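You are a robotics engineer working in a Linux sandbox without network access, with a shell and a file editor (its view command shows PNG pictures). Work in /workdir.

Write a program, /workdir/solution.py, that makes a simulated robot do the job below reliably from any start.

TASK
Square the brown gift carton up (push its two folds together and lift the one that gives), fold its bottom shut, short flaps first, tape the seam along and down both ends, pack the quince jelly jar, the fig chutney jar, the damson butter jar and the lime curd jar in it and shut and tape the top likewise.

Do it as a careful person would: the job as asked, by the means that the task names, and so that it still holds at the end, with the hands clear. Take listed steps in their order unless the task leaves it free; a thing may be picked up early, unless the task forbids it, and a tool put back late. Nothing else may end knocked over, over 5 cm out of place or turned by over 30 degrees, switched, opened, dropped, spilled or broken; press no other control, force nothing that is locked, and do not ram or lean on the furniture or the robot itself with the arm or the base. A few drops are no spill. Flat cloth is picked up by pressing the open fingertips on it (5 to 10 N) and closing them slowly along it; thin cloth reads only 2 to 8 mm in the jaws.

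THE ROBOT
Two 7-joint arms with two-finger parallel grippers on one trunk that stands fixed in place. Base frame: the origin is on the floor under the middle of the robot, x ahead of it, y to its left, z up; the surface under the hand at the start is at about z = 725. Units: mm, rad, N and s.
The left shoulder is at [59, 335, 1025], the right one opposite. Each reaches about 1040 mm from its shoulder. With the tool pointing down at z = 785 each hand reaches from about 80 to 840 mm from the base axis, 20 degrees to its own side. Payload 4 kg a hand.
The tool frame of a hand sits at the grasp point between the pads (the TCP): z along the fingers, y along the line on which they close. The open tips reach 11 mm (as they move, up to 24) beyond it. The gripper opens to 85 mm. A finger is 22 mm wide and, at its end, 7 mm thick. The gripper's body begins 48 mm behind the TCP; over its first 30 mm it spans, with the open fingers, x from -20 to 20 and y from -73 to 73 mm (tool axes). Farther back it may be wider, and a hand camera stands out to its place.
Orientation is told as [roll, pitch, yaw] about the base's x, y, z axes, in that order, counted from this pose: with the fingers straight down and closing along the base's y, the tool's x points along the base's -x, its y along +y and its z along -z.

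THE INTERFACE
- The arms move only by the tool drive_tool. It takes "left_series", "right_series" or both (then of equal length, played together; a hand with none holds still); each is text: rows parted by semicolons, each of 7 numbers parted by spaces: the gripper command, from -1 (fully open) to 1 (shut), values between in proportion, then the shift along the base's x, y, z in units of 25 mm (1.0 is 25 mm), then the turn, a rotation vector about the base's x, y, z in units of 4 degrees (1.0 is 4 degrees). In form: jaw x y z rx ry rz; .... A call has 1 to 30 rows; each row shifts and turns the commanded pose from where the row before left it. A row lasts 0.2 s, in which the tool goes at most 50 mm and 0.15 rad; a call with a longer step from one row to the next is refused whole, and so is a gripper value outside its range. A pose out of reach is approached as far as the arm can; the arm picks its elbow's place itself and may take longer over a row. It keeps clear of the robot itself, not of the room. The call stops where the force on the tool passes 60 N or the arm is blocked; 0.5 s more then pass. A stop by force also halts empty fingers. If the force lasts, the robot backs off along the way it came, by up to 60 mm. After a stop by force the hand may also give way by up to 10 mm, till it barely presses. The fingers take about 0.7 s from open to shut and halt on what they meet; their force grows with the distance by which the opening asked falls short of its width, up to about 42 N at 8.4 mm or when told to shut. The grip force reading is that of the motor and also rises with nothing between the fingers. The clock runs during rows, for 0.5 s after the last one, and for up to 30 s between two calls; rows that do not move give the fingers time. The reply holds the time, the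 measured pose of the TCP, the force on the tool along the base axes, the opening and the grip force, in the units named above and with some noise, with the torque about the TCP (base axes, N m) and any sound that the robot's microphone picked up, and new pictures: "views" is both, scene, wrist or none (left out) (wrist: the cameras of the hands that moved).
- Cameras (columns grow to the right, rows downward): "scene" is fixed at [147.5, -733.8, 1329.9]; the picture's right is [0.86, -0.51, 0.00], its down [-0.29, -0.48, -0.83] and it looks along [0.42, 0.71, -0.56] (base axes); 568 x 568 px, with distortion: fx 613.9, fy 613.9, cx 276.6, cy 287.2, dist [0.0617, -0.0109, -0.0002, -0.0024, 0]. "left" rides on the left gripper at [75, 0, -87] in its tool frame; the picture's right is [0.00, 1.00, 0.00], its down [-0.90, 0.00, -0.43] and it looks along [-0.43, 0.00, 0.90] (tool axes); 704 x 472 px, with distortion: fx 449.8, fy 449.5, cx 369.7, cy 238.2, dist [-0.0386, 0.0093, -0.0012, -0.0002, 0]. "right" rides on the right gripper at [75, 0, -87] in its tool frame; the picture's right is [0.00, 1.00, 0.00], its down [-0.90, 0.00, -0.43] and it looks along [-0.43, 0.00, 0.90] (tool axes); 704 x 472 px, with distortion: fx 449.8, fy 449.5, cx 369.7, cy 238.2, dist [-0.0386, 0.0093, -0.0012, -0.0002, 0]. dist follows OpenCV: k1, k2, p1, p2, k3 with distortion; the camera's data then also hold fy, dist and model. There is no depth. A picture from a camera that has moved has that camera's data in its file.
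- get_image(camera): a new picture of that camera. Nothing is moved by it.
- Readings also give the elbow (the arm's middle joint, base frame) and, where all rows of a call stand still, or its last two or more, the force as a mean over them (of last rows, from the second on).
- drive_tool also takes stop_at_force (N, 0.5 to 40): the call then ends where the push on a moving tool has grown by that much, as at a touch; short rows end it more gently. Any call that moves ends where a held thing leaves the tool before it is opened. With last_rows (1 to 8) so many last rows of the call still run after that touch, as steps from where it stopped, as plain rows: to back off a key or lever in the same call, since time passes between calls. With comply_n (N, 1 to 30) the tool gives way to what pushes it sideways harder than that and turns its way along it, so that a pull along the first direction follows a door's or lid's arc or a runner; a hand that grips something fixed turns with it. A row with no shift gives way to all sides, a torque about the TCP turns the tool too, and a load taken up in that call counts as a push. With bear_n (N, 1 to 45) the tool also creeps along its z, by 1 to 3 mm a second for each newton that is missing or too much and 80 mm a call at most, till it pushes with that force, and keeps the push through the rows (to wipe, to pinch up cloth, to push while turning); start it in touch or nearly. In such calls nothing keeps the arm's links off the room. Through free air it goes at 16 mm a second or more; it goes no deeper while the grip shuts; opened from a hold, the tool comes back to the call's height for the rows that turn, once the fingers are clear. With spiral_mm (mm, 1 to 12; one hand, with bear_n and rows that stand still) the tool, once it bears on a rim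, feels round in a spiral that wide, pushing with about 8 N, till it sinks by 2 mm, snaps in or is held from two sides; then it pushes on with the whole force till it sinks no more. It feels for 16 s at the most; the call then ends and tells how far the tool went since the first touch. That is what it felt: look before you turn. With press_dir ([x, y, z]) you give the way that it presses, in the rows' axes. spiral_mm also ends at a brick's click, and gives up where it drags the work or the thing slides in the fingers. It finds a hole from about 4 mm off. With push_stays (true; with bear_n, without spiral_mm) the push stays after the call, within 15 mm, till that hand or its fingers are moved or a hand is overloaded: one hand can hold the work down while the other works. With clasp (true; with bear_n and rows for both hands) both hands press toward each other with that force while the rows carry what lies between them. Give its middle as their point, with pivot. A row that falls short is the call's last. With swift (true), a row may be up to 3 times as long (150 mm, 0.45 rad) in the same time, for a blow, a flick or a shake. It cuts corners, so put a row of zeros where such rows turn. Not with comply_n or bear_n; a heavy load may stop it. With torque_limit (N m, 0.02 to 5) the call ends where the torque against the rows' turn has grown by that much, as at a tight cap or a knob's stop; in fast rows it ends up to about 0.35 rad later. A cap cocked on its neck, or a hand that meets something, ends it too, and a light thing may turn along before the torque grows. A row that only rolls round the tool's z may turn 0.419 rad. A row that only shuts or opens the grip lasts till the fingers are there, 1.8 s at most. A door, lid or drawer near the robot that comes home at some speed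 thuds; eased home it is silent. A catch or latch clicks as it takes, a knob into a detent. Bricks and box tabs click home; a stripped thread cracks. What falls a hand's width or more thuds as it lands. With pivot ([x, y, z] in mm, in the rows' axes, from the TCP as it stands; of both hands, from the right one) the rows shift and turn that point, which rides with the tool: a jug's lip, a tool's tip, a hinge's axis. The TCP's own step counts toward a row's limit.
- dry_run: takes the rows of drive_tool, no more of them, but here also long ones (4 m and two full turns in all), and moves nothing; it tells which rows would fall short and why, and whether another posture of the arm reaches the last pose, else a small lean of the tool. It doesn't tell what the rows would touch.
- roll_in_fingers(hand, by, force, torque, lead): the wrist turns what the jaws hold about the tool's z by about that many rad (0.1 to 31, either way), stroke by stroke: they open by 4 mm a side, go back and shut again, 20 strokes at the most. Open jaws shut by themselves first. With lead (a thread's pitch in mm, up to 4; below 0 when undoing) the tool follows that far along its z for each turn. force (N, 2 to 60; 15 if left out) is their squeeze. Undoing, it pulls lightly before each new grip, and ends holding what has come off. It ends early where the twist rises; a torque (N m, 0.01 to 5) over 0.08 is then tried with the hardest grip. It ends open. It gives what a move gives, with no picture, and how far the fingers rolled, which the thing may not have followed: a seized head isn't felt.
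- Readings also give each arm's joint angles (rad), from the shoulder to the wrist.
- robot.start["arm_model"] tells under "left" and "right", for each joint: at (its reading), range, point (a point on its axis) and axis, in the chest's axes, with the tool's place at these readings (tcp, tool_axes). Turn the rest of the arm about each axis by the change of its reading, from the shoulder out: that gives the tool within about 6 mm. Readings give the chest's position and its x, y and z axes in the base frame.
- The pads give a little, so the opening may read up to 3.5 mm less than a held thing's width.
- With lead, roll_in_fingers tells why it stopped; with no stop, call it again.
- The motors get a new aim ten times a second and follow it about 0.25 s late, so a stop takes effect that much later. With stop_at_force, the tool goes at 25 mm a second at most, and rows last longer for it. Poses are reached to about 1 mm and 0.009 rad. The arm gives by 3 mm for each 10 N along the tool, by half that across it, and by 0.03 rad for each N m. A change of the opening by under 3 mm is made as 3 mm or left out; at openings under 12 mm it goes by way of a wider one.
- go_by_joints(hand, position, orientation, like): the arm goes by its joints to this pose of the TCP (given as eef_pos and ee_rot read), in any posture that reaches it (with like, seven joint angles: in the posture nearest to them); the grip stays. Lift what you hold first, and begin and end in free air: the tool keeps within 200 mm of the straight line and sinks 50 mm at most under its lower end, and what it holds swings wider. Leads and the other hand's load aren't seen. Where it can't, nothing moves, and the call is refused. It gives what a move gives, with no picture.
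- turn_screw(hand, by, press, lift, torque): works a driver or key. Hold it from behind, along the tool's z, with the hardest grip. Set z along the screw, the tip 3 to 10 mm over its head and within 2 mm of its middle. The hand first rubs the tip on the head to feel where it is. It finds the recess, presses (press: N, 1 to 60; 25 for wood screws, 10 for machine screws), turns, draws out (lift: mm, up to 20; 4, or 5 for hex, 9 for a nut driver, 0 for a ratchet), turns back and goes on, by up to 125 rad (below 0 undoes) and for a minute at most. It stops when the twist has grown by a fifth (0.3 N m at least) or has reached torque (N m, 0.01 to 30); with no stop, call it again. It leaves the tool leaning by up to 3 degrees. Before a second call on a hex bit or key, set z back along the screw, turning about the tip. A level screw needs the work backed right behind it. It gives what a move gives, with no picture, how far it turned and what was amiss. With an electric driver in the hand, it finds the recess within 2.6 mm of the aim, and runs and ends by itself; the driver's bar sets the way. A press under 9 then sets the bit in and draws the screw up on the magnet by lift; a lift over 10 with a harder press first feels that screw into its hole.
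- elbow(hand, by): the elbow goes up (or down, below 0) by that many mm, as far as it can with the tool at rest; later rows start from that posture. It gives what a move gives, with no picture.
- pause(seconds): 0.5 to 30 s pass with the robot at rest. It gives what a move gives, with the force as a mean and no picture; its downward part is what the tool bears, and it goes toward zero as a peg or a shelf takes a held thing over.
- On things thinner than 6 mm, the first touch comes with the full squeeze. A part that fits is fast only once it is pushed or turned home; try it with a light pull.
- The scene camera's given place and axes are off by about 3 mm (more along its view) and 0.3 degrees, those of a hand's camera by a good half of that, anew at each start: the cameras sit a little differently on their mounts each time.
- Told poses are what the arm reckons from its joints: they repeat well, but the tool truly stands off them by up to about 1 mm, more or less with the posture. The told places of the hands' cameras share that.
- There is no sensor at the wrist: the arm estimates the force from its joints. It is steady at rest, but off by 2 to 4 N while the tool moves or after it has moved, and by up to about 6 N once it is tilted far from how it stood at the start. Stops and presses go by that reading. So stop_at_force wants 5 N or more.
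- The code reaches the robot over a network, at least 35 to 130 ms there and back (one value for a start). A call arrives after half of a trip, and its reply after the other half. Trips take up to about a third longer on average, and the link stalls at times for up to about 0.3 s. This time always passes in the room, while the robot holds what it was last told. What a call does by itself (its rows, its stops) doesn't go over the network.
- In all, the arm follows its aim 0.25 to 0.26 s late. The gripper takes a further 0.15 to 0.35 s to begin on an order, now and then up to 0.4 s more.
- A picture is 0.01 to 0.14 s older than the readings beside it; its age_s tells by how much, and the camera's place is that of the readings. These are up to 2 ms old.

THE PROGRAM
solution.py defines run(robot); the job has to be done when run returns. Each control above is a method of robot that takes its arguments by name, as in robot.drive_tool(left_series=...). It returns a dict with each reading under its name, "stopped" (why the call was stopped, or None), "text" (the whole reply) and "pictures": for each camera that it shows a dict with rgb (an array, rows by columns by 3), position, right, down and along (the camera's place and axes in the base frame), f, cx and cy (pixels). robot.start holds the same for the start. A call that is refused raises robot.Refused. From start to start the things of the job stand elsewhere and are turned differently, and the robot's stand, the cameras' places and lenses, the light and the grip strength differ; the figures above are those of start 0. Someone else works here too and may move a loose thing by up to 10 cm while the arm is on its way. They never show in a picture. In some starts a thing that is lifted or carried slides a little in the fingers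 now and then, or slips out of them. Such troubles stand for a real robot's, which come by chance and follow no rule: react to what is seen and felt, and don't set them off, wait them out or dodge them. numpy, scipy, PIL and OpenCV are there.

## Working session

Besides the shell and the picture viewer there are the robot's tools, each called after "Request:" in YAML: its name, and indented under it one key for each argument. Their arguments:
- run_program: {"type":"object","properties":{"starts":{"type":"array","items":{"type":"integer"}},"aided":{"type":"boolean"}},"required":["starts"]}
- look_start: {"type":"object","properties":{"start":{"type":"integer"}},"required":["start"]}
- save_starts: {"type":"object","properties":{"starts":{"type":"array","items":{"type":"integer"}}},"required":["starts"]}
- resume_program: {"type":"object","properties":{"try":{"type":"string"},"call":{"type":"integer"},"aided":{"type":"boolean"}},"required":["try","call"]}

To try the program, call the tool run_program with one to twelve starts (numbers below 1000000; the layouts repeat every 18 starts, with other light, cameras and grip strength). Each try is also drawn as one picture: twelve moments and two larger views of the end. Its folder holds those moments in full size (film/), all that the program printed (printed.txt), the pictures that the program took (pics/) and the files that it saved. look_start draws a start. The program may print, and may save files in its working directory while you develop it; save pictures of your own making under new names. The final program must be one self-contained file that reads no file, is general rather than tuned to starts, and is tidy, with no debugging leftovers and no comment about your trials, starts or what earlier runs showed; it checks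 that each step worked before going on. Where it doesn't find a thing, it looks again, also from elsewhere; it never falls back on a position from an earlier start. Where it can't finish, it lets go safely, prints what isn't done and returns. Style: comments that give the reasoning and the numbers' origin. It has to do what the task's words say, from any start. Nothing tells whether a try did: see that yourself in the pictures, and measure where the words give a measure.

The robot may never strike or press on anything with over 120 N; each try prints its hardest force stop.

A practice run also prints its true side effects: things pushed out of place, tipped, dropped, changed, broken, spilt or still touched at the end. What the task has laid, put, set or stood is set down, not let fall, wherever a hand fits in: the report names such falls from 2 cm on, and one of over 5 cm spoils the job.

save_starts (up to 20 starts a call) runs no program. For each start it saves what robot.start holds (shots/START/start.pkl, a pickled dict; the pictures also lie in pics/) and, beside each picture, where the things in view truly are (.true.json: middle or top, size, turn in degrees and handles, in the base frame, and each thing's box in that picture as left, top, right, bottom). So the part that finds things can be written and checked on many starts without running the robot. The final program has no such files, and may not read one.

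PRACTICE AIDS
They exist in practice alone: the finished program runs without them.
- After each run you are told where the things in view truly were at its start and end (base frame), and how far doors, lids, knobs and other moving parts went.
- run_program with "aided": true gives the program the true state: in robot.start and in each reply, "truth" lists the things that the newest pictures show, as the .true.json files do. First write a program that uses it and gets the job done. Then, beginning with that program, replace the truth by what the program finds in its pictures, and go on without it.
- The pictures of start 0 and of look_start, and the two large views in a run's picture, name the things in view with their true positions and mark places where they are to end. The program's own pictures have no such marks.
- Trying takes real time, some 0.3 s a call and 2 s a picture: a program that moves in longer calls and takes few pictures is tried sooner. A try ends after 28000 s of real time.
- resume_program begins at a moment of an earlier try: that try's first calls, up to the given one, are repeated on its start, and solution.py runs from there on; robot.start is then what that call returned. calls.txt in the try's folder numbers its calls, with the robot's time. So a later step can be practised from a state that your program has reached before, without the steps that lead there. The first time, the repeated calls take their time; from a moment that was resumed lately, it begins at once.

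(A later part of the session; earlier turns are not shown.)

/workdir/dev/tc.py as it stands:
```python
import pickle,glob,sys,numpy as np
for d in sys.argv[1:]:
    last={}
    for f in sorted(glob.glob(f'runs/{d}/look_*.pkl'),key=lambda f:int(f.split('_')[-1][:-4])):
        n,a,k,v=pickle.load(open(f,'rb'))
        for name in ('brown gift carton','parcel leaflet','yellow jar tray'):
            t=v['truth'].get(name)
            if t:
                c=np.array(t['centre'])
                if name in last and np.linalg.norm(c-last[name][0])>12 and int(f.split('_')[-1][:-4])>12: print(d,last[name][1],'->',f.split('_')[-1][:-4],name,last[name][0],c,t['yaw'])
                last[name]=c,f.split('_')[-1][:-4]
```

Request:
run_program:
  starts: [2,31,123,126,127,128]
  aided: true

```text
start 2: the program ran to its end; ended at 713 s after 273 calls; force stops 0; side effects: none; picture: runs/077_start2/film.png
truly, at the start (base frame, mm): brown gift carton middle [513.0, -157.0, 727.0], turned 177.0 degrees; quince jelly jar middle [432.0, 168.0, 760.0], turned 179.0 degrees; brown gift carton inside top [515.0, -115.0, 798.0], turned 177.0 degrees; fig chutney jar middle [347.0, 153.0, 760.0], turned -172.0 degrees; damson butter jar middle [448.0, 80.0, 760.0], turned -163.0 degrees; lime curd jar middle [364.0, 64.0, 760.0], turned -154.0 degrees; brown gift carton left top flap middle [535.0, -238.0, 733.0], turned to 0.0 degrees (shut 90.0, open 0.0); brown gift carton left wall middle [538.0, -158.0, 733.0], turned to 2.0 degrees (shut 90.0, open 0.0); brown gift carton front top flap middle [509.0, -241.0, 727.0], turned to 0.0 degrees (shut 90.0, open 0.0); yellow jar tray middle [398.0, 116.0, 731.0], turned -169.0 degrees; brown gift carton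 back top flap middle [369.0, -234.0, 736.0], turned to 0.0 degrees (shut 90.0, open 0.0); brown gift carton back wall middle [373.0, -150.0, 736.0], turned to 178.0 degrees (shut 90.0, open 0.0); brown gift carton left bottom flap middle [542.0, -78.0, 733.0], turned to 0.0 degrees (shut 90.0, open 0.0); brown gift carton front bottom flap middle [517.0, -73.0, 727.0], turned to 0.0 degrees (shut 90.0, open 0.0); brown gift carton back bottom flap middle [377.0, -66.0, 736.0], turned to 0.0 degrees (shut 90.0, open 0.0); parcel leaflet middle [830.0, -250.0, 858.0], turned -90.0 degrees
truly, at the end (base frame, mm): brown gift carton middle [456.0, -268.0, 844.0], turned -2.0 degrees; quince jelly jar middle [432.0, 168.0, 760.0], turned 179.0 degrees; fig chutney jar middle [347.0, 153.0, 760.0], turned -172.0 degrees; damson butter jar middle [448.0, 80.0, 760.0], turned -163.0 degrees; lime curd jar middle [364.0, 64.0, 760.0], turned -154.0 degrees; brown gift carton front bottom flap middle [457.0, -240.0, 914.0], turned to 52.4 degrees (shut 90.0, open 0.0); brown gift carton back bottom flap middle [464.0, -153.0, 914.0], turned to 52.5 degrees (shut 90.0, open 0.0); brown gift carton left bottom flap middle [400.0, -195.0, 889.0], turned to 88.4 degrees (shut 90.0, open 0.0); brown gift carton right bottom flap middle [522.0, -197.0, 889.0], turned to 88.4 degrees (shut 90.0, open 0.0); brown gift carton left wall middle [364.0, -193.0, 844.0], turned to 88.0 degrees (shut 90.0, open 0.0); brown gift carton back wall middle [465.0, -125.0, 844.0], turned to 92.0 degrees (shut 90.0, open 0.0); red tape gun middle [762.0, -184.0, 802.0], turned -126.0 degrees; brown gift carton right wall middle [558.0, -199.0, 844.0], turned to 88.0 degrees (shut 90.0, open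 0.0); parcel leaflet middle [879.0, -245.0, 858.0], turned -90.0 degrees; brown gift carton left top flap middle [364.0, -193.0, 764.0], turned to 0.0 degrees (shut 90.0, open 0.0); brown gift carton front top flap middle [456.0, -267.0, 760.0], turned to 1.2 degrees (shut 90.0, open 0.0)
truly, parts that move: brown gift carton left top flap turns from 90 (shut) to 0 (open) degrees: 0 at the start, 0 to 0 on the way, 0 at the end; brown gift carton left wall turns from 90 (shut) to 0 (open) degrees: 2 at the start, 2 to 135 on the way, 88 at the end; brown gift carton front top flap turns from 90 (shut) to 0 (open) degrees: 0 at the start, 0 to 2.1 on the way, 1.2 at the end; brown gift carton back top flap turns from 90 (shut) to 0 (open) degrees: 0 at the start, -0.2 to 1.5 on the way, 1.5 at the end; brown gift carton back wall turns from 90 (shut) to 0 (open) degrees: 178 at the start, 45 to 178 on the way, 92 at the end; brown gift carton left bottom flap turns from 90 (shut) to 0 (open) degrees: 0 at the start, 0 to 100.7 on the way, 88.4 at the end; brown gift carton front bottom flap turns from 90 (shut) to 0 (open) degrees: 0 at the start, -1.5 to 90.6 on the way, 52.4 at the end; brown gift carton back bottom flap turns from 90 (shut) to 0 (open) degrees: 0 at the start, -3.7 to 90.3 on the way, 52.5 at the end

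start 31: the program ran to its end; ended at 705 s after 269 calls; force stops 0; side effects: none; picture: runs/077_start31/film.png
truly, at the start (base frame, mm): brown gift carton middle [535.0, -37.0, 727.0], turned -84.0 degrees; quince jelly jar middle [429.0, 274.0, 760.0], turned -110.0 degrees; brown gift carton inside top [493.0, -41.0, 798.0], turned -84.0 degrees; fig chutney jar middle [417.0, 189.0, 760.0], turned -101.0 degrees; damson butter jar middle [518.0, 261.0, 760.0], turned -92.0 degrees; lime curd jar middle [506.0, 176.0, 760.0], turned -83.0 degrees; brown gift carton left bottom flap middle [453.0, -20.0, 733.0], turned to 0.0 degrees (shut 90.0, open 0.0); brown gift carton front bottom flap middle [452.0, -45.0, 727.0], turned to 0.0 degrees (shut 90.0, open 0.0); brown gift carton left wall middle [533.0, -12.0, 733.0], turned to 2.0 degrees (shut 90.0, open 0.0); yellow jar tray middle [468.0, 225.0, 731.0], turned -98.0 degrees; brown gift carton back bottom flap middle [466.0, -185.0, 736.0], turned to 0.0 degrees (shut 90.0, open 0.0); teal shorts middle [660.0, 513.0, 761.0], its own corners (two of the hem, then the upper outer ends) [[621.0, 465.0, 730.0], [731.0, 485.0, 730.0], [748.0, 462.0, 754.0], [618.0, 422.0, 734.0]], the middle of its top edge [746.0, 505.0, 774.0], 20% lying open; brown gift carton back wall middle [549.0, -176.0, 736.0], turned to 178.0 degrees (shut 90.0, open 0.0); brown gift carton left top flap middle [612.0, -4.0, 733.0], turned to 0.0 degrees (shut 90.0, open 0.0); brown gift carton front top flap middle [618.0, -29.0, 727.0], turned to 0.0 degrees (shut 90.0, open 0.0); shallow washing tub middle [670.0, 515.0, 743.0], turned 0.0 degrees
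truly, at the end (base frame, mm): brown gift carton middle [475.0, -228.0, 844.0], turned -2.0 degrees; quince jelly jar middle [429.0, 274.0, 760.0], turned -110.0 degrees; fig chutney jar middle [417.0, 189.0, 760.0], turned -101.0 degrees; damson butter jar middle [518.0, 261.0, 760.0], turned -92.0 degrees; lime curd jar middle [506.0, 176.0, 760.0], turned -83.0 degrees; brown gift carton front bottom flap middle [476.0, -199.0, 914.0], turned to 52.4 degrees (shut 90.0, open 0.0); brown gift carton back bottom flap middle [484.0, -113.0, 914.0], turned to 52.5 degrees (shut 90.0, open 0.0); brown gift carton left bottom flap middle [419.0, -155.0, 889.0], turned to 88.4 degrees (shut 90.0, open 0.0); brown gift carton right bottom flap middle [541.0, -157.0, 889.0], turned to 88.4 degrees (shut 90.0, open 0.0); brown gift carton left wall middle [383.0, -153.0, 844.0], turned to 88.0 degrees (shut 90.0, open 0.0); brown gift carton back wall middle [485.0, -84.0, 844.0], turned to 92.0 degrees (shut 90.0, open 0.0); brown gift carton right wall middle [577.0, -159.0, 844.0], turned to 88.0 degrees (shut 90.0, open 0.0); brown gift carton left top flap middle [383.0, -153.0, 764.0], turned to 0.0 degrees (shut 90.0, open 0.0); brown gift carton front top flap middle [475.0, -227.0, 760.0], turned to 1.2 degrees (shut 90.0, open 0.0); brown gift carton back top flap middle [485.0, -85.0, 760.0], turned to 1.6 degrees (shut 90.0, open 0.0); red tape gun middle [751.0, -16.0, 754.0], turned -112.0 degrees
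truly, parts that move: brown gift carton left bottom flap turns from 90 (shut) to 0 (open) degrees: 0 at the start, 0 to 99.9 on the way, 88.4 at the end; brown gift carton front bottom flap turns from 90 (shut) to 0 (open) degrees: 0 at the start, -1.5 to 90.6 on the way, 52.4 at the end; brown gift carton left wall turns from 90 (shut) to 0 (open) degrees: 2 at the start, 2 to 135 on the way, 88 at the end; brown gift carton back bottom flap turns from 90 (shut) to 0 (open) degrees: 0 at the start, -3.5 to 90.3 on the way, 52.5 at the end; brown gift carton back wall turns from 90 (shut) to 0 (open) degrees: 178 at the start, 45 to 178 on the way, 92 at the end; brown gift carton left top flap turns from 90 (shut) to 0 (open) degrees: 0 at the start, 0 to 0 on the way, 0 at the end; brown gift carton front top flap turns from 90 (shut) to 0 (open) degrees: 0 at the start, 0 to 1.9 on the way, 1.2 at the end; brown gift carton right wall turns from 90 (shut) to 0 (open) degrees: 2 at the start, 2 to 135 on the way, 88 at the end

start 123: the program ran to its end; ended at 1373 s after 512 calls; force stops 0; side effects: none; picture: runs/077_start123/film.png
truly, at the start (base frame, mm): brown gift carton middle [444.0, -229.0, 727.0], turned -91.0 degrees; quince jelly jar middle [600.0, -14.0, 760.0], turned 96.0 degrees; brown gift carton inside top [402.0, -228.0, 798.0], turned -91.0 degrees; fig chutney jar middle [574.0, 68.0, 760.0], turned 105.0 degrees; damson butter jar middle [514.0, -41.0, 760.0], turned 114.0 degrees; lime curd jar middle [488.0, 40.0, 760.0], turned 123.0 degrees; yellow jar tray middle [544.0, 13.0, 731.0], turned 108.0 degrees; brown gift carton back wall middle [441.0, -369.0, 736.0], turned to 178.0 degrees (shut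 90.0, open 0.0); brown gift carton back bottom flap middle [357.0, -367.0, 736.0], turned to 0.0 degrees (shut 90.0, open 0.0); teal shorts middle [610.0, 363.0, 761.0], its own corners (two of the hem, then the upper outer ends) [[571.0, 315.0, 730.0], [681.0, 335.0, 730.0], [698.0, 312.0, 754.0], [568.0, 272.0, 734.0]], the middle of its top edge [696.0, 355.0, 774.0], 20% lying open; brown gift carton back top flap middle [524.0, -371.0, 736.0], turned to 0.0 degrees (shut 90.0, open 0.0); brown gift carton left wall middle [444.0, -204.0, 733.0], turned to 2.0 degrees (shut 90.0, open 0.0); brown gift carton front bottom flap middle [360.0, -227.0, 727.0], turned to 0.0 degrees (shut 90.0, open 0.0); brown gift carton left bottom flap middle [365.0, -202.0, 733.0], turned to 0.0 degrees (shut 90.0, open 0.0); shallow washing tub middle [620.0, 365.0, 743.0], turned 0.0 degrees; brown gift carton front top flap middle [528.0, -231.0, 727.0], turned to 0.0 degrees (shut 90.0, open 0.0)
truly, at the end (base frame, mm): brown gift carton middle [460.0, -287.0, 844.0], turned -1.0 degrees; quince jelly jar middle [600.0, -14.0, 760.0], turned 96.0 degrees; fig chutney jar middle [574.0, 68.0, 760.0], turned 105.0 degrees; damson butter jar middle [514.0, -41.0, 760.0], turned 114.0 degrees; lime curd jar middle [488.0, 41.0, 760.0], turned 123.0 degrees; brown gift carton front bottom flap middle [460.0, -259.0, 914.0], turned to 52.0 degrees (shut 90.0, open 0.0); brown gift carton back bottom flap middle [463.0, -172.0, 914.0], turned to 52.1 degrees (shut 90.0, open 0.0); brown gift carton left bottom flap middle [400.0, -215.0, 890.0], turned to 87.7 degrees (shut 90.0, open 0.0); brown gift carton right bottom flap middle [523.0, -215.0, 890.0], turned to 87.7 degrees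 (shut 90.0, open 0.0); brown gift carton left wall middle [365.0, -214.0, 844.0], turned to 88.9 degrees (shut 90.0, open 0.0); brown gift carton back wall middle [464.0, -143.0, 844.0], turned to 91.1 degrees (shut 90.0, open 0.0); brown gift carton left top flap middle [365.0, -214.0, 764.0], turned to -0.0 degrees (shut 90.0, open 0.0); brown gift carton front top flap middle [460.0, -286.0, 760.0], turned to 1.2 degrees (shut 90.0, open 0.0); brown gift carton back top flap middle [464.0, -144.0, 760.0], turned to 1.5 degrees (shut 90.0, open 0.0); red tape gun middle [417.0, -551.0, 754.0], turned -2.0 degrees; brown gift carton right top flap middle [558.0, -216.0, 764.0], turned to 0.4 degrees (shut 90.0, open 0.0)
truly, parts that move: brown gift carton back wall turns from 90 (shut) to 0 (open) degrees: 178 at the start, 45 to 178 on the way, 91.1 at the end; brown gift carton back bottom flap turns from 90 (shut) to 0 (open) degrees: 0 at the start, -2.7 to 90.3 on the way, 52.1 at the end; brown gift carton back top flap turns from 90 (shut) to 0 (open) degrees: 0 at the start, -0.4 to 1.7 on the way, 1.5 at the end; brown gift carton left wall turns from 90 (shut) to 0 (open) degrees: 2 at the start, 2 to 135 on the way, 88.9 at the end; brown gift carton front bottom flap turns from 90 (shut) to 0 (open) degrees: 0 at the start, -1.5 to 90.6 on the way, 52 at the end; brown gift carton left bottom flap turns from 90 (shut) to 0 (open) degrees: 0 at the start, 0 to 98.8 on the way, 87.7 at the end; brown gift carton front top flap turns from 90 (shut) to 0 (open) degrees: 0 at the start, 0 to 2.4 on the way, 1.2 at the end; brown gift carton left top flap turns from 90 (shut) to 0 (open) degrees: 0 at the start, 0 to 0 on the way, -0 at the end

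start 126: the program ran to its end; ended at 1594 s after 559 calls; force stops 0; side effects: none; picture: runs/077_start126/film.png
truly, at the start (base frame, mm): brown gift carton middle [524.0, -174.0, 727.0], turned -74.0 degrees; quince jelly jar middle [526.0, 157.0, 760.0], turned -144.0 degrees; brown gift carton inside top [483.0, -185.0, 798.0], turned -74.0 degrees; fig chutney jar middle [469.0, 93.0, 760.0], turned -135.0 degrees; damson butter jar middle [593.0, 97.0, 760.0], turned -126.0 degrees; lime curd jar middle [536.0, 33.0, 760.0], turned -117.0 degrees; brown gift carton back wall middle [561.0, -309.0, 736.0], turned to 178.0 degrees (shut 90.0, open 0.0); brown gift carton back bottom flap middle [480.0, -331.0, 736.0], turned to 0.0 degrees (shut 90.0, open 0.0); brown gift carton back top flap middle [642.0, -286.0, 736.0], turned to 0.0 degrees (shut 90.0, open 0.0); brown gift carton left wall middle [517.0, -150.0, 733.0], turned to 2.0 degrees (shut 90.0, open 0.0); brown gift carton front bottom flap middle [443.0, -196.0, 727.0], turned to 0.0 degrees (shut 90.0, open 0.0); brown gift carton front top flap middle [604.0, -151.0, 727.0], turned to 0.0 degrees (shut 90.0, open 0.0); brown gift carton left bottom flap middle [440.0, -171.0, 733.0], turned to 0.0 degrees (shut 90.0, open 0.0); yellow jar tray middle [531.0, 95.0, 731.0], turned -132.0 degrees; brown gift carton left top flap middle [594.0, -128.0, 733.0], turned to 0.0 degrees (shut 90.0, open 0.0); red tape gun middle [484.0, -523.0, 754.0], turned -4.0 degrees
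truly, at the end (base frame, mm): brown gift carton middle [446.0, -264.0, 844.0], turned -3.0 degrees; quince jelly jar middle [526.0, 157.0, 760.0], turned -144.0 degrees; fig chutney jar middle [469.0, 93.0, 760.0], turned -135.0 degrees; damson butter jar middle [593.0, 97.0, 760.0], turned -126.0 degrees; lime curd jar middle [536.0, 33.0, 760.0], turned -117.0 degrees; brown gift carton front bottom flap middle [447.0, -236.0, 914.0], turned to 52.2 degrees (shut 90.0, open 0.0); brown gift carton back bottom flap middle [455.0, -149.0, 914.0], turned to 52.2 degrees (shut 90.0, open 0.0); brown gift carton left bottom flap middle [390.0, -190.0, 890.0], turned to 87.9 degrees (shut 90.0, open 0.0); brown gift carton left wall middle [354.0, -187.0, 844.0], turned to 88.6 degrees (shut 90.0, open 0.0); brown gift carton back wall middle [457.0, -121.0, 844.0], turned to 91.4 degrees (shut 90.0, open 0.0); brown gift carton right wall middle [548.0, -197.0, 844.0], turned to 88.6 degrees (shut 90.0, open 0.0); brown gift carton left top flap middle [354.0, -187.0, 764.0], turned to -0.0 degrees (shut 90.0, open 0.0); brown gift carton front top flap middle [446.0, -263.0, 760.0], turned to 1.1 degrees (shut 90.0, open 0.0); brown gift carton back top flap middle [457.0, -122.0, 760.0], turned to 1.6 degrees (shut 90.0, open 0.0); red tape gun middle [486.0, -523.0, 754.0], turned -4.0 degrees; brown gift carton right top flap middle [548.0, -198.0, 764.0], turned to -0.0 degrees (shut 90.0, open 0.0)
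truly, parts that move: brown gift carton back wall turns from 90 (shut) to 0 (open) degrees: 178 at the start, 45 to 178 on the way, 91.4 at the end; brown gift carton back bottom flap turns from 90 (shut) to 0 (open) degrees: 0 at the start, -4.6 to 90.3 on the way, 52.2 at the end; brown gift carton back top flap turns from 90 (shut) to 0 (open) degrees: 0 at the start, -0.3 to 1.8 on the way, 1.6 at the end; brown gift carton left wall turns from 90 (shut) to 0 (open) degrees: 2 at the start, 2 to 135 on the way, 88.6 at the end; brown gift carton front bottom flap turns from 90 (shut) to 0 (open) degrees: 0 at the start, -1.5 to 90.6 on the way, 52.2 at the end; brown gift carton front top flap turns from 90 (shut) to 0 (open) degrees: 0 at the start, 0 to 2.8 on the way, 1.1 at the end; brown gift carton left bottom flap turns from 90 (shut) to 0 (open) degrees: 0 at the start, 0 to 98.6 on the way, 87.9 at the end; brown gift carton left top flap turns from 90 (shut) to 0 (open) degrees: 0 at the start, 0 to 0 on the way, -0 at the end

start 127: the program ran to its end; ended at 576 s after 209 calls; force stops 0; side effects: none; picture: runs/077_start127/film.png
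truly, at the start (base frame, mm): brown gift carton middle [585.0, -184.0, 727.0], turned -84.0 degrees; quince jelly jar middle [600.0, 128.0, 760.0], turned 160.0 degrees; brown gift carton inside top [543.0, -189.0, 798.0], turned -84.0 degrees; fig chutney jar middle [515.0, 140.0, 760.0], turned 169.0 degrees; damson butter jar middle [588.0, 39.0, 760.0], turned 178.0 degrees; lime curd jar middle [502.0, 51.0, 760.0], turned -173.0 degrees; brown gift carton left bottom flap middle [502.0, -168.0, 733.0], turned to 0.0 degrees (shut 90.0, open 0.0); brown gift carton front bottom flap middle [501.0, -193.0, 727.0], turned to 0.0 degrees (shut 90.0, open 0.0); brown gift carton back bottom flap middle [516.0, -332.0, 736.0], turned to 0.0 degrees (shut 90.0, open 0.0); brown gift carton left wall middle [582.0, -159.0, 733.0], turned to 2.0 degrees (shut 90.0, open 0.0); brown gift carton back wall middle [600.0, -323.0, 736.0], turned to 178.0 degrees (shut 90.0, open 0.0); brown gift carton right bottom flap middle [523.0, -357.0, 729.0], turned to -0.0 degrees (shut 90.0, open 0.0); brown gift carton right wall middle [602.0, -348.0, 729.0], turned to 2.0 degrees (shut 90.0, open 0.0); brown gift carton left top flap middle [661.0, -151.0, 733.0], turned to 0.0 degrees (shut 90.0, open 0.0); brown gift carton front top flap middle [668.0, -175.0, 727.0], turned to 0.0 degrees (shut 90.0, open 0.0); brown gift carton back top flap middle [683.0, -314.0, 736.0], turned to 0.0 degrees (shut 90.0, open 0.0)
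truly, at the end (base frame, mm): brown gift carton middle [455.0, -268.0, 844.0], turned -2.0 degrees; quince jelly jar middle [600.0, 128.0, 760.0], turned 160.0 degrees; brown gift carton inside top [458.0, -196.0, 886.0], turned -2.0 degrees; fig chutney jar middle [515.0, 140.0, 760.0], turned 169.0 degrees; damson butter jar middle [588.0, 39.0, 760.0], turned 178.0 degrees; lime curd jar middle [502.0, 51.0, 760.0], turned -173.0 degrees; brown gift carton front bottom flap middle [456.0, -240.0, 914.0], turned to 52.6 degrees (shut 90.0, open 0.0); brown gift carton back bottom flap middle [465.0, -153.0, 914.0], turned to 52.6 degrees (shut 90.0, open 0.0); brown gift carton left bottom flap middle [399.0, -196.0, 889.0], turned to 88.6 degrees (shut 90.0, open 0.0); brown gift carton right bottom flap middle [522.0, -197.0, 889.0], turned to 88.6 degrees (shut 90.0, open 0.0); brown gift carton left wall middle [364.0, -193.0, 844.0], turned to 87.5 degrees (shut 90.0, open 0.0); brown gift carton back wall middle [466.0, -125.0, 844.0], turned to 92.5 degrees (shut 90.0, open 0.0); brown gift carton right wall middle [557.0, -200.0, 844.0], turned to 87.5 degrees (shut 90.0, open 0.0); brown gift carton left top flap middle [364.0, -193.0, 764.0], turned to -0.0 degrees (shut 90.0, open 0.0); brown gift carton front top flap middle [455.0, -267.0, 760.0], turned to 0.9 degrees (shut 90.0, open 0.0); brown gift carton right top flap middle [555.0, -200.0, 764.0], turned to 3.4 degrees (shut 90.0, open 0.0)
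truly, parts that move: brown gift carton left bottom flap turns from 90 (shut) to 0 (open) degrees: 0 at the start, 0 to 98.6 on the way, 88.6 at the end; brown gift carton front bottom flap turns from 90 (shut) to 0 (open) degrees: 0 at the start, -1.5 to 90.6 on the way, 52.6 at the end; brown gift carton back bottom flap turns from 90 (shut) to 0 (open) degrees: 0 at the start, -3.2 to 90.3 on the way, 52.6 at the end; brown gift carton left wall turns from 90 (shut) to 0 (open) degrees: 2 at the start, 2 to 135 on the way, 87.5 at the end; brown gift carton back wall turns from 90 (shut) to 0 (open) degrees: 178 at the start, 45 to 178 on the way, 92.5 at the end; brown gift carton right bottom flap turns from 90 (shut) to 0 (open) degrees: -0 at the start, -6.6 to 98.3 on the way, 88.6 at the end; brown gift carton right wall turns from 90 (shut) to 0 (open) degrees: 2 at the start, 2 to 135 on the way, 87.5 at the end; brown gift carton left top flap turns from 90 (shut) to 0 (open) degrees: 0 at the start, 0 to 0 on the way, -0 at the end

start 128: the program ran to its end; ended at 519 s after 217 calls; force stops 0; side effects: none; picture: runs/077_start128/film.png
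truly, at the start (base frame, mm): brown gift carton middle [513.0, -157.0, 727.0], turned 177.0 degrees; quince jelly jar middle [432.0, 168.0, 760.0], turned 179.0 degrees; brown gift carton inside top [515.0, -115.0, 798.0], turned 177.0 degrees; fig chutney jar middle [347.0, 153.0, 760.0], turned -172.0 degrees; damson butter jar middle [448.0, 80.0, 760.0], turned -163.0 degrees; lime curd jar middle [364.0, 64.0, 760.0], turned -154.0 degrees; brown gift carton left wall middle [538.0, -158.0, 733.0], turned to 2.0 degrees (shut 90.0, open 0.0); brown gift carton left top flap middle [535.0, -238.0, 733.0], turned to 0.0 degrees (shut 90.0, open 0.0); brown gift carton left bottom flap middle [542.0, -78.0, 733.0], turned to 0.0 degrees (shut 90.0, open 0.0); brown gift carton front top flap middle [509.0, -241.0, 727.0], turned to 0.0 degrees (shut 90.0, open 0.0); brown gift carton front bottom flap middle [517.0, -73.0, 727.0], turned to 0.0 degrees (shut 90.0, open 0.0); brown gift carton back wall middle [373.0, -150.0, 736.0], turned to 178.0 degrees (shut 90.0, open 0.0); brown gift carton back top flap middle [369.0, -234.0, 736.0], turned to 0.0 degrees (shut 90.0, open 0.0); brown gift carton back bottom flap middle [377.0, -66.0, 736.0], turned to 0.0 degrees (shut 90.0, open 0.0); yellow jar tray middle [398.0, 116.0, 731.0], turned -169.0 degrees; parcel leaflet middle [830.0, -250.0, 858.0], turned -90.0 degrees
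truly, at the end (base frame, mm): brown gift carton middle [454.0, -270.0, 844.0], turned -2.0 degrees; quince jelly jar middle [432.0, 168.0, 760.0], turned 179.0 degrees; brown gift carton inside top [457.0, -198.0, 886.0], turned -2.0 degrees; fig chutney jar middle [347.0, 153.0, 760.0], turned -172.0 degrees; damson butter jar middle [448.0, 80.0, 760.0], turned -163.0 degrees; lime curd jar middle [364.0, 64.0, 760.0], turned -154.0 degrees; brown gift carton front bottom flap middle [455.0, -241.0, 914.0], turned to 52.5 degrees (shut 90.0, open 0.0); brown gift carton back bottom flap middle [464.0, -155.0, 914.0], turned to 52.6 degrees (shut 90.0, open 0.0); brown gift carton left bottom flap middle [398.0, -197.0, 889.0], turned to 88.5 degrees (shut 90.0, open 0.0); brown gift carton right bottom flap middle [520.0, -199.0, 889.0], turned to 88.6 degrees (shut 90.0, open 0.0); brown gift carton left wall middle [363.0, -194.0, 844.0], turned to 87.7 degrees (shut 90.0, open 0.0); brown gift carton back wall middle [465.0, -126.0, 844.0], turned to 92.3 degrees (shut 90.0, open 0.0); brown gift carton right wall middle [556.0, -202.0, 844.0], turned to 87.7 degrees (shut 90.0, open 0.0); red tape gun middle [651.0, -385.0, 794.0], turned -177.0 degrees; brown gift carton front top flap middle [454.0, -269.0, 760.0], turned to 1.5 degrees (shut 90.0, open 0.0); brown gift carton right top flap middle [556.0, -202.0, 764.0], turned to -0.1 degrees (shut 90.0, open 0.0)
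truly, parts that move: brown gift carton left wall turns from 90 (shut) to 0 (open) degrees: 2 at the start, 2 to 135 on the way, 87.7 at the end; brown gift carton left top flap turns from 90 (shut) to 0 (open) degrees: 0 at the start, 0 to 0 on the way, -0 at the end; brown gift carton left bottom flap turns from 90 (shut) to 0 (open) degrees: 0 at the start, 0 to 98.7 on the way, 88.5 at the end; brown gift carton front top flap turns from 90 (shut) to 0 (open) degrees: 0 at the start, 0 to 2.4 on the way, 1.5 at the end; brown gift carton front bottom flap turns from 90 (shut) to 0 (open) degrees: 0 at the start, -1.5 to 90.6 on the way, 52.5 at the end; brown gift carton back wall turns from 90 (shut) to 0 (open) degrees: 178 at the start, 45 to 178 on the way, 92.3 at the end; brown gift carton back top flap turns from 90 (shut) to 0 (open) degrees: 0 at the start, -0.5 to 1.4 on the way, 1.2 at the end; brown gift carton back bottom flap turns from 90 (shut) to 0 (open) degrees: 0 at the start, -3.1 to 90.3 on the way, 52.6 at the end
```

```bash
cd /workdir; grep DROP runs/077*/log.txt | cut -c15-250 | sed 's/.log.txt:DROP//; s/\.0//g';python3 dev/tc.py 077_start{2,31,123,126,127,128} | grep -v carton
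```

```text
123 0 row 42/38/49 hand [655, -220, 1101] looks 16 20 ([651, -193, 754], -113, 0) [] OK
123 1 row 38/38/49 hand [645, -319, 1137] looks 24 31 ([691, -482, 752], -99, 174) [] OK
123 2 row 40/38/49 hand [392, -536, 812] looks 35 37 ([418, -551, 754], -2, 0) [] OK
123 3 row 36/38/49 hand [582, -359, 1102] looks 41 45 ([643, -377, 754], 169, 0) [] OK
123 4 row 23/38/50 hand [418, -534, 940] looks 50 52 ([473, -556, 754], -35, 0) [] OK
123 5 row 42/38/50 hand [473, -457, 1030] looks 56 62 ([645, -497, 752], -12, 174) [] OK
126 0 row 39/38/50 hand [668, -307, 1136] looks 14 18 ([485, -521, 754], -4, 0) [] OK
126 1 row 38/38/50 hand [637, -324, 1121] looks 22 31 ([764, -347, 752], -64, 176) ['a move was stopped: stopped in row 9 (left hand): '] OK
126 2 row 29/38/50 hand [493, -463, 1016] looks 35 41 ([628, -563, 752], 166, 176) [] OK
126 3 row 36/38/50 hand [578, -363, 1093] looks 45 49 ([720, -242, 754], 143, 0) [] OK
126 4 row 31/38/50 hand [497, -443, 1033] looks 53 59 ([577, -583, 752], 133, 176) [] OK
126 5 row 30/38/50 hand [494, -452, 1025] looks 63 68 ([466, -548, 752], 138, 176) [] OK
127 0 row 52/44/56 hand [672, -207, 1028] looks 15 41 ([771, -180, 812], -176, 90) ['the tape gun is not to be seen', 'the tape gun is not to be seen', 'the tape gun is not to be seen'] FAIL
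128 0 row 36/38/50 hand [579, -364, 1093] looks 16 20 ([651, -379, 794], -179, 90) ['the right hand missed the gun', 'the right hand missed the gun', 'the right hand missed the gun'] FAIL
2 0 row 39/38/50 hand [667, -304, 1136] looks 16 20 ([654, -220, 754], -123, 0) [] OK
2 1 row 45/38/50 hand [675, -204, 1028] looks 24 29 ([758, -179, 802], -126, 90) ['the right hand missed the gun', 'the right hand missed the gun', 'the right hand missed the gun'] FAIL
31 0 row 28/38/51 hand [480, -418, 1009] looks 16 22 ([584, -539, 752], 160, 176) [] OK
31 1 row 47/38/51 hand [693, -164, 1028] looks 26 31 ([751, -16, 754], -112, 0) ['the right hand did not get to its aim', 'the right hand did not get to its aim', 'the right hand did not get to its aim'] FAIL
077_start2 15 -> 23 parcel leaflet [ 830. -250.  858.] [ 848. -248.  858.] -87.0
077_start2 23 -> 27 parcel leaflet [ 848. -248.  858.] [ 875. -244.  858.] -90.0
```

```bash
cd /workdir && cp -r src tmp/src_ctx11 && wc -l src/*.py && cat mk.sh && cat src/a_core.py src/b_things.py
```

```text
  291 src/a_core.py
   45 src/b_things.py
  383 src/c_vision.py
  112 src/d_eyes.py
   14 src/dev_survey.py
   65 src/dev_truth.py
  817 src/e_steps.py
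   26 src/f_run.py
 1753 total
#!/bin/bash
# mk.sh 'python tail'
cd /workdir/src; cat a_core.py b_things.py $(ls c_vision.py 2>/dev/null) d_eyes.py e_steps.py $(ls f_run.py 2>/dev/null) dev_truth.py > ../solution.py; echo "$1" >> ../solution.py; python -m py_compile ../solution.py
"""Square up a flat gift carton, tape its bottom, pack four jars, and tape its top.

Units are mm, degrees and N unless a name says otherwise; positions are in the base frame.
The carton is worked at one station between the arms, its seam running away from the robot:
the left hand works its near and left side, the right hand its far and right side.
"""
import re
from collections import namedtuple
from contextlib import suppress
from functools import partial
from itertools import product

import cv2
import numpy as np
from scipy.spatial.transform import Rotation

# ---------------------------------------------------------------- geometry

EX, EY, UP = np.eye(3)
DOWN = np.diag([-1.0, 1.0, -1.0])  # tool axes with the fingers down, closing along y
HANDS = ("left", "right")
SIDE = {"left": 1, "right": -1}


class Trouble(Exception):
    """A step did not work; the message says what was seen or felt."""


class OutOfReach(Trouble):
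    """A hand ended far from its aim."""


def vec(*values):
    return np.array(values, float)


def unit(v):
    return v / np.linalg.norm(v)


def sin(degrees):
    return np.sin(np.radians(degrees))


def cos(degrees):
    return np.cos(np.radians(degrees))


def turn(axis, degrees):
    return Rotation.from_rotvec(axis * np.radians(degrees)).as_matrix()


def heading(v):
    return np.degrees(np.arctan2(v[1], v[0]))


def wrap(degrees, period=360.0):
    return (degrees + period / 2) % period - period / 2


def at_height(p, z):
    return vec(p[0], p[1], z)


def flat_distance(a, b):
    return np.hypot(a[0] - b[0], a[1] - b[1])


def yawed(degrees):
    """Fingers down; at 0 the hand's camera is on the side toward the robot."""
    return turn(UP, degrees) @ DOWN


def leaning(side, lean, yaw):
    """Fingers down at this yaw, then the wrist leant to the left (side +1) or right (-1)."""
    return turn(EX, -side * lean) @ yawed(yaw)


def tip(side, opening=0.0):
    """The edge of the fingertips on the camera's side (+1) or the other (-1), in tool axes.

    The fingers are 22 wide and swing on 57 mm links: their ends lie 24 beyond the TCP
    when shut and 11 when fully open.
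    """
    return vec(11 * side, 0, 57 * np.sqrt(1 - (opening / 114 - 0.103) ** 2) - 32.7)


class Frame:
    """Where a thing is on the level: its origin and its turn about the vertical."""

    def __init__(self, origin, yaw):
        self.origin, self.yaw, self.axes = vec(*origin), yaw, turn(UP, yaw)

    def at(self, x, y, z=0.0):
        return self.origin + self.axes @ vec(x, y, z)

    def waypoint(self, point, axes, part=np.zeros(3), opening=None):
        """The waypoint that brings a part of the hand to a point; point and axes in this frame."""
        axes = self.axes @ axes
        return self.at(*point) - axes @ part, axes, opening


# ---------------------------------------------------------------- the arms

OPEN, SHUT = 85.0, 0.0
CAMERA = vec(75, 0, -87)  # in tool axes
RIGHT_SHOULDER = vec(59, -335, 1025)
# Resting places beside the station, and joint angles that reach them with the elbow up and
# a little outward. Every step starts from this posture, so that the arm, which picks its
# elbow's place itself, goes through the step clear of its joint limits and of the other arm.
REST = {"left": vec(450, 150, 1080), "right": vec(480, -430, 1080)}
POSTURE = {"left": (-0.17, 0.42, -0.92, 1.39, 0.33, 1.49, 2.40),
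           "right": (-0.97, 0.57, -1.29, 1.38, 0.55, 1.58, 2.87)}


class Arms:
    """Moves the hands through waypoints (position, axes[, opening]); None keeps a part as it is."""

    def __init__(self, robot):
        self.robot = robot
        self.reading = robot.start
        self.opening = {hand: min(OPEN, self.width(hand)) for hand in HANDS}
        self.aim = {hand: self.pose(hand) for hand in HANDS}
        self.sounds = []

    def pose(self, hand):
        axes = Rotation.from_euler("xyz", self.reading[hand + "_ee_rot"]).as_matrix() @ DOWN
        return vec(*self.reading[hand + "_eef_pos"]), axes

    def force(self, hand):
        return vec(*self.reading[hand + "_force"])

    def torque(self, hand):
        return vec(*self.reading[hand + "_wrist_torque"])

    def width(self, hand):
        return self.reading[hand + "_grip_width"]

    def span(self):
        return abs(self.pose("left")[0][1] - self.pose("right")[0][1])

    def note(self, reply):
        self.reading = reply
        for heard in re.findall(r"^heard: (.*)$", reply["text"], re.M):
            self.sounds += heard.split(", ")
        return reply

    def settle(self, *hands):
        """Count the next moves from where these hands really are, as the robot does after a stop."""
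        for hand in hands:
            self.aim[hand] = self.pose(hand)

    def _rows(self, paths, step, swing):
        """Cut the waypoints into rows of at most step mm and swing rad, as absolute poses."""
        now = {hand: (*self.aim[hand], self.opening[hand]) for hand in paths}
        rows = []
        for points in zip(*paths.values()):
            goal, shift, spin = {}, {}, {}
            for hand, point in zip(paths, points):
                goal[hand] = tuple(old if new is None else new
                                   for old, new in zip(now[hand], (*point, None)))
                shift[hand] = goal[hand][0] - now[hand][0]
                spin[hand] = Rotation.from_matrix(goal[hand][1] @ now[hand][1].T).as_rotvec()
            count = int(np.ceil(max(max(np.linalg.norm(shift[hand]) / step,
                                        np.linalg.norm(spin[hand]) / swing, 0.5)
                                    for hand in paths) - 1e-6))
            for k in range(1, count + 1):
                rows.append({hand: (now[hand][0] + shift[hand] * k / count,
                                    Rotation.from_rotvec(spin[hand] * k / count).as_matrix() @ now[hand][1],
                                    goal[hand][2]) for hand in paths})
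            now = goal
        return rows

    def _series(self, hand, rows):
        text, (p, axes) = [], self.aim[hand]
        for row in rows:
            q, next_axes, opening = row[hand]
            spin = Rotation.from_matrix(next_axes @ axes.T).as_rotvec(degrees=True)
            numbers = (1 - 2 * opening / OPEN, *((q - p) / 25), *(spin / 4))
            text.append(" ".join(f"{n:.4f}" for n in numbers))
            p, axes = q, next_axes
        return ";".join(text)

    def move(self, left=None, right=None, step=40.0, swing=0.14, rest=0, carrying=(), **options):
        """Play the waypoints, then stand still for rest rows. True if stop_at_force ended it.

        The robot also stops where it believes that a held thing has left a hand. That counts
        only for the hands named in carrying: fingers that leave a flap set it off as well.
        """
        paths = {hand: path for hand, path in zip(HANDS, (left, right)) if path}
        rows = self._rows(paths, step, swing)
        rows += rows[-1:] * rest
        goal, false_alarms = rows[-1], 0
        while rows:
            now, rows = rows[:30], rows[30:]
            series = {hand + "_series": self._series(hand, now) for hand in paths}
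            try:
                reply = self.note(self.robot.drive_tool(**series, **options))
            except self.robot.Refused as refusal:
                raise Trouble(f"a move was refused: {refusal}") from None
            why = reply["stopped"]
            where = re.search(r"stopped in row (\d+)(?: \((\w+) hand\))?", reply["text"])
            done = min(int(where[1]), len(now)) if why and where else len(now)
            for hand in paths:
                self.aim[hand], self.opening[hand] = now[done - 1][hand][:2], now[done - 1][hand][2]
                if f"{hand} hand out of reach" in reply["text"]:
                    self.settle(hand)
            if why:
                # After a stop the robot counts from the measured poses, which ends an idle hand's press.
                pressing = {hand: [self.aim[hand]] for hand in HANDS if hand not in paths
                            and np.linalg.norm(self.aim[hand][0] - self.pose(hand)[0]) > 1.5}
                self.settle(*HANDS)
                if "as much as was asked" not in why and "left the tool" not in why:
                    raise Trouble(f"a move was stopped: {why}")
                if pressing:
                    self.move(**pressing)
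                if "as much as was asked" in why:
                    return True
                false_alarms += 1
                if where and where[2] in carrying or false_alarms > 5:
                    raise Trouble("what was carried left the hand")
                rows = now[done - 1:] + rows
            rows = self._rows({hand: [row[hand] for row in rows] for hand in paths}, step + 1, swing + 0.005)
        for hand in paths:
            if np.linalg.norm(self.pose(hand)[0] - goal[hand][0]) > 40:
                self.settle(hand)
                raise OutOfReach(f"the {hand} hand did not get to its aim")
        return False

    def go(self, hand, *waypoints, **options):
        return self.move(**{hand: waypoints}, **options)

    def both(self, waypoint, stages, **options):
        """Move both hands alike: waypoint(side, *stage) gives each hand's part in each stage."""
        return self.move(**{hand: [waypoint(SIDE[hand], *stage) for stage in stages]
                            for hand in HANDS}, **options)

    def shift(self, hand, by, **options):
        return self.go(hand, (self.aim[hand][0] + by, None), **options)

    def withdraw(self, hand, distance):
        self.shift(hand, -self.aim[hand][1][:, 2] * distance)

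    def press(self, hand, force, depth, unloaded, step=1.5):
        """Lower a hand, by no more than depth, till it bears down with this force.

        The reading is only steady at rest, hence the steps. The hand then keeps its aim
        below the surface, so the press lasts while the other hand works.
        """
        for _ in range(int(depth / step)):
            if self.force(hand)[2] - unloaded >= force:
                break
            self.shift(hand, -step * UP, rest=1)
        return self.force(hand)[2] - unloaded

    def grip(self, hand, opening):
        """Drive the jaws to an opening and return the width that they end at."""
        self.go(hand, (None, None, opening), rest=3)
        return self.width(hand)

    def wait(self, seconds):
        self.note(self.robot.pause(seconds=seconds))

    def rest(self, hand, yaw):
        """Take a hand that is in free air to its resting place and posture, at this yaw.

        The left wrist reaches yaws from 0 to 270, the right one from 0 to -270.
        """
        p = self.aim[hand][0]
        with suppress(OutOfReach):  # a hand left at an odd angle goes the rest by its joints
            self.go(hand, (at_height(p, max(p[2], 1000)), None), (REST[hand], None))
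        like = [*POSTURE[hand][:6], POSTURE[hand][6] - float(np.radians(abs(yaw)))]
        try:
            self.note(self.robot.go_by_joints(hand=hand, position=REST[hand].tolist(), like=like,
                                              orientation=[0.0, 0.0, float(np.radians(wrap(yaw)))]))
        except self.robot.Refused as refusal:
            raise Trouble(f"the {hand} arm cannot reach its resting posture: {refusal}") from None
        self.settle(hand)

    def look(self, hand, camera_at, yaw, tilt):
        """A picture from a given place of the hand's camera, with the fingers open.

        The camera sits 25 degrees askew on the hand, so at that tilt it looks straight down.
        A picture tells where it was taken from, so one from short of that place will do.
        """
        axes = turn(UP, yaw) @ turn(EY, tilt) @ DOWN
        with suppress(OutOfReach):
            self.go(hand, (camera_at - axes @ CAMERA, axes, OPEN), rest=1, views="wrist")
        return self.reading["pictures"][hand]



# ---------------------------------------------------------------- the things, as measured

TABLE = 725.0
# The carton. Its frame has x along the seam, away from the robot; sizes run from crease to
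# crease in the middle of the board.
BOARD = 3.5
HALF_LENGTH, HALF_WIDTH, WALL, FLAP = 97.0, 72.0, 96.0, 71.0
CREASES = {"bottom": TABLE + 167, "top": TABLE + 98}  # height of the end that is being shut
# Lying flat it has x along its creases, toward the top flaps, and its short wall on the left.
FLAT_LONG, FLAT_SHORT, HALF_TUBE = 190.0, 140.0, 119.5
HALF_FLAT = (FLAT_LONG + FLAT_SHORT) / 2
# The jars, with the hue of each lid in degrees.
JARS = {"quince jelly": 55, "fig chutney": 280, "damson butter": 212, "lime curd": 110}
# The colour of what is in each: its hue, how far from that it may be, and its least chroma.
CONTENTS = {"quince jelly": (26, 12, 0.43), "fig chutney": (2, 17, 0.08),
            "damson butter": (322, 22, 0.06), "lime curd": (65, 12, 0.2)}
# Where each jar goes in the carton, and the hand's yaw: a diamond leaves the fingers room
# beside every jar, and the hand's camera looks outward over the nearest wall.
PACKING = {"quince jelly": (0, -37, 270), "fig chutney": (0, 37, 90),
           "damson butter": (46, 0, 0), "lime curd": (-46, 0, 180)}
JAR_RADIUS = 25.0
LID_HEIGHT, JAR_AXIS = TABLE + 66, TABLE + 29  # in the tray, standing and lying
TRAY_RIM = np.array([(x * a, y * b, 0) for x, y in ((1, 1), (-1, 1), (-1, -1), (1, -1))
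                     for a, b in ((95, 88), (83, 100))[::x * y]], float)
# The tape gun lies on its side. Its frame has x from the handle to the head and z upward.
GUN_HEIGHT = TABLE + 29
HUB, HUB_RADIUS = vec(35, 10, 27), 35.0  # top of the red hub in the tape roll
ROLL, ROLL_RADIUS = HUB * (1, 1, 0), 52.0
HANDLE = (-153, -20, -28, -6)  # from and to in x, and in y
# Discs (x, y, radius) that cover its outline.
GUN_DISCS = ((35, 10, 52), (110, -15, 25), (141, -51, 18), (-35, -10, 25), (-90, -17, 15), (-142, -17, 15))
ROLLER = vec(141.3, -51, 0)
HEEL = ROLLER - 29 * UP  # the end of the roller that lies on the table
# Fallen on edge it stands on its tape roll, whose middle is then its origin, with the roller up.
ON_EDGE = (-20, 30)  # its pitch with the handle on the table, and with it propped on something
# The hand's pose on the gun: as near the head as the fingers fit, and slanted, since the
# pads then touch a longer piece of the handle and hold a third more torque.
Hold = namedtuple("Hold", "point axes")
HOLD = Hold(vec(-50, -18, 0), turn(EY, 20) @ yawed(180))


def slid(along, across, sag):
    """The hold after the gun has slid in the fingers and its head has sagged by an angle."""
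    return Hold(HOLD.point - (along, across, 0), turn(EY, -sag) @ HOLD.axes)
```

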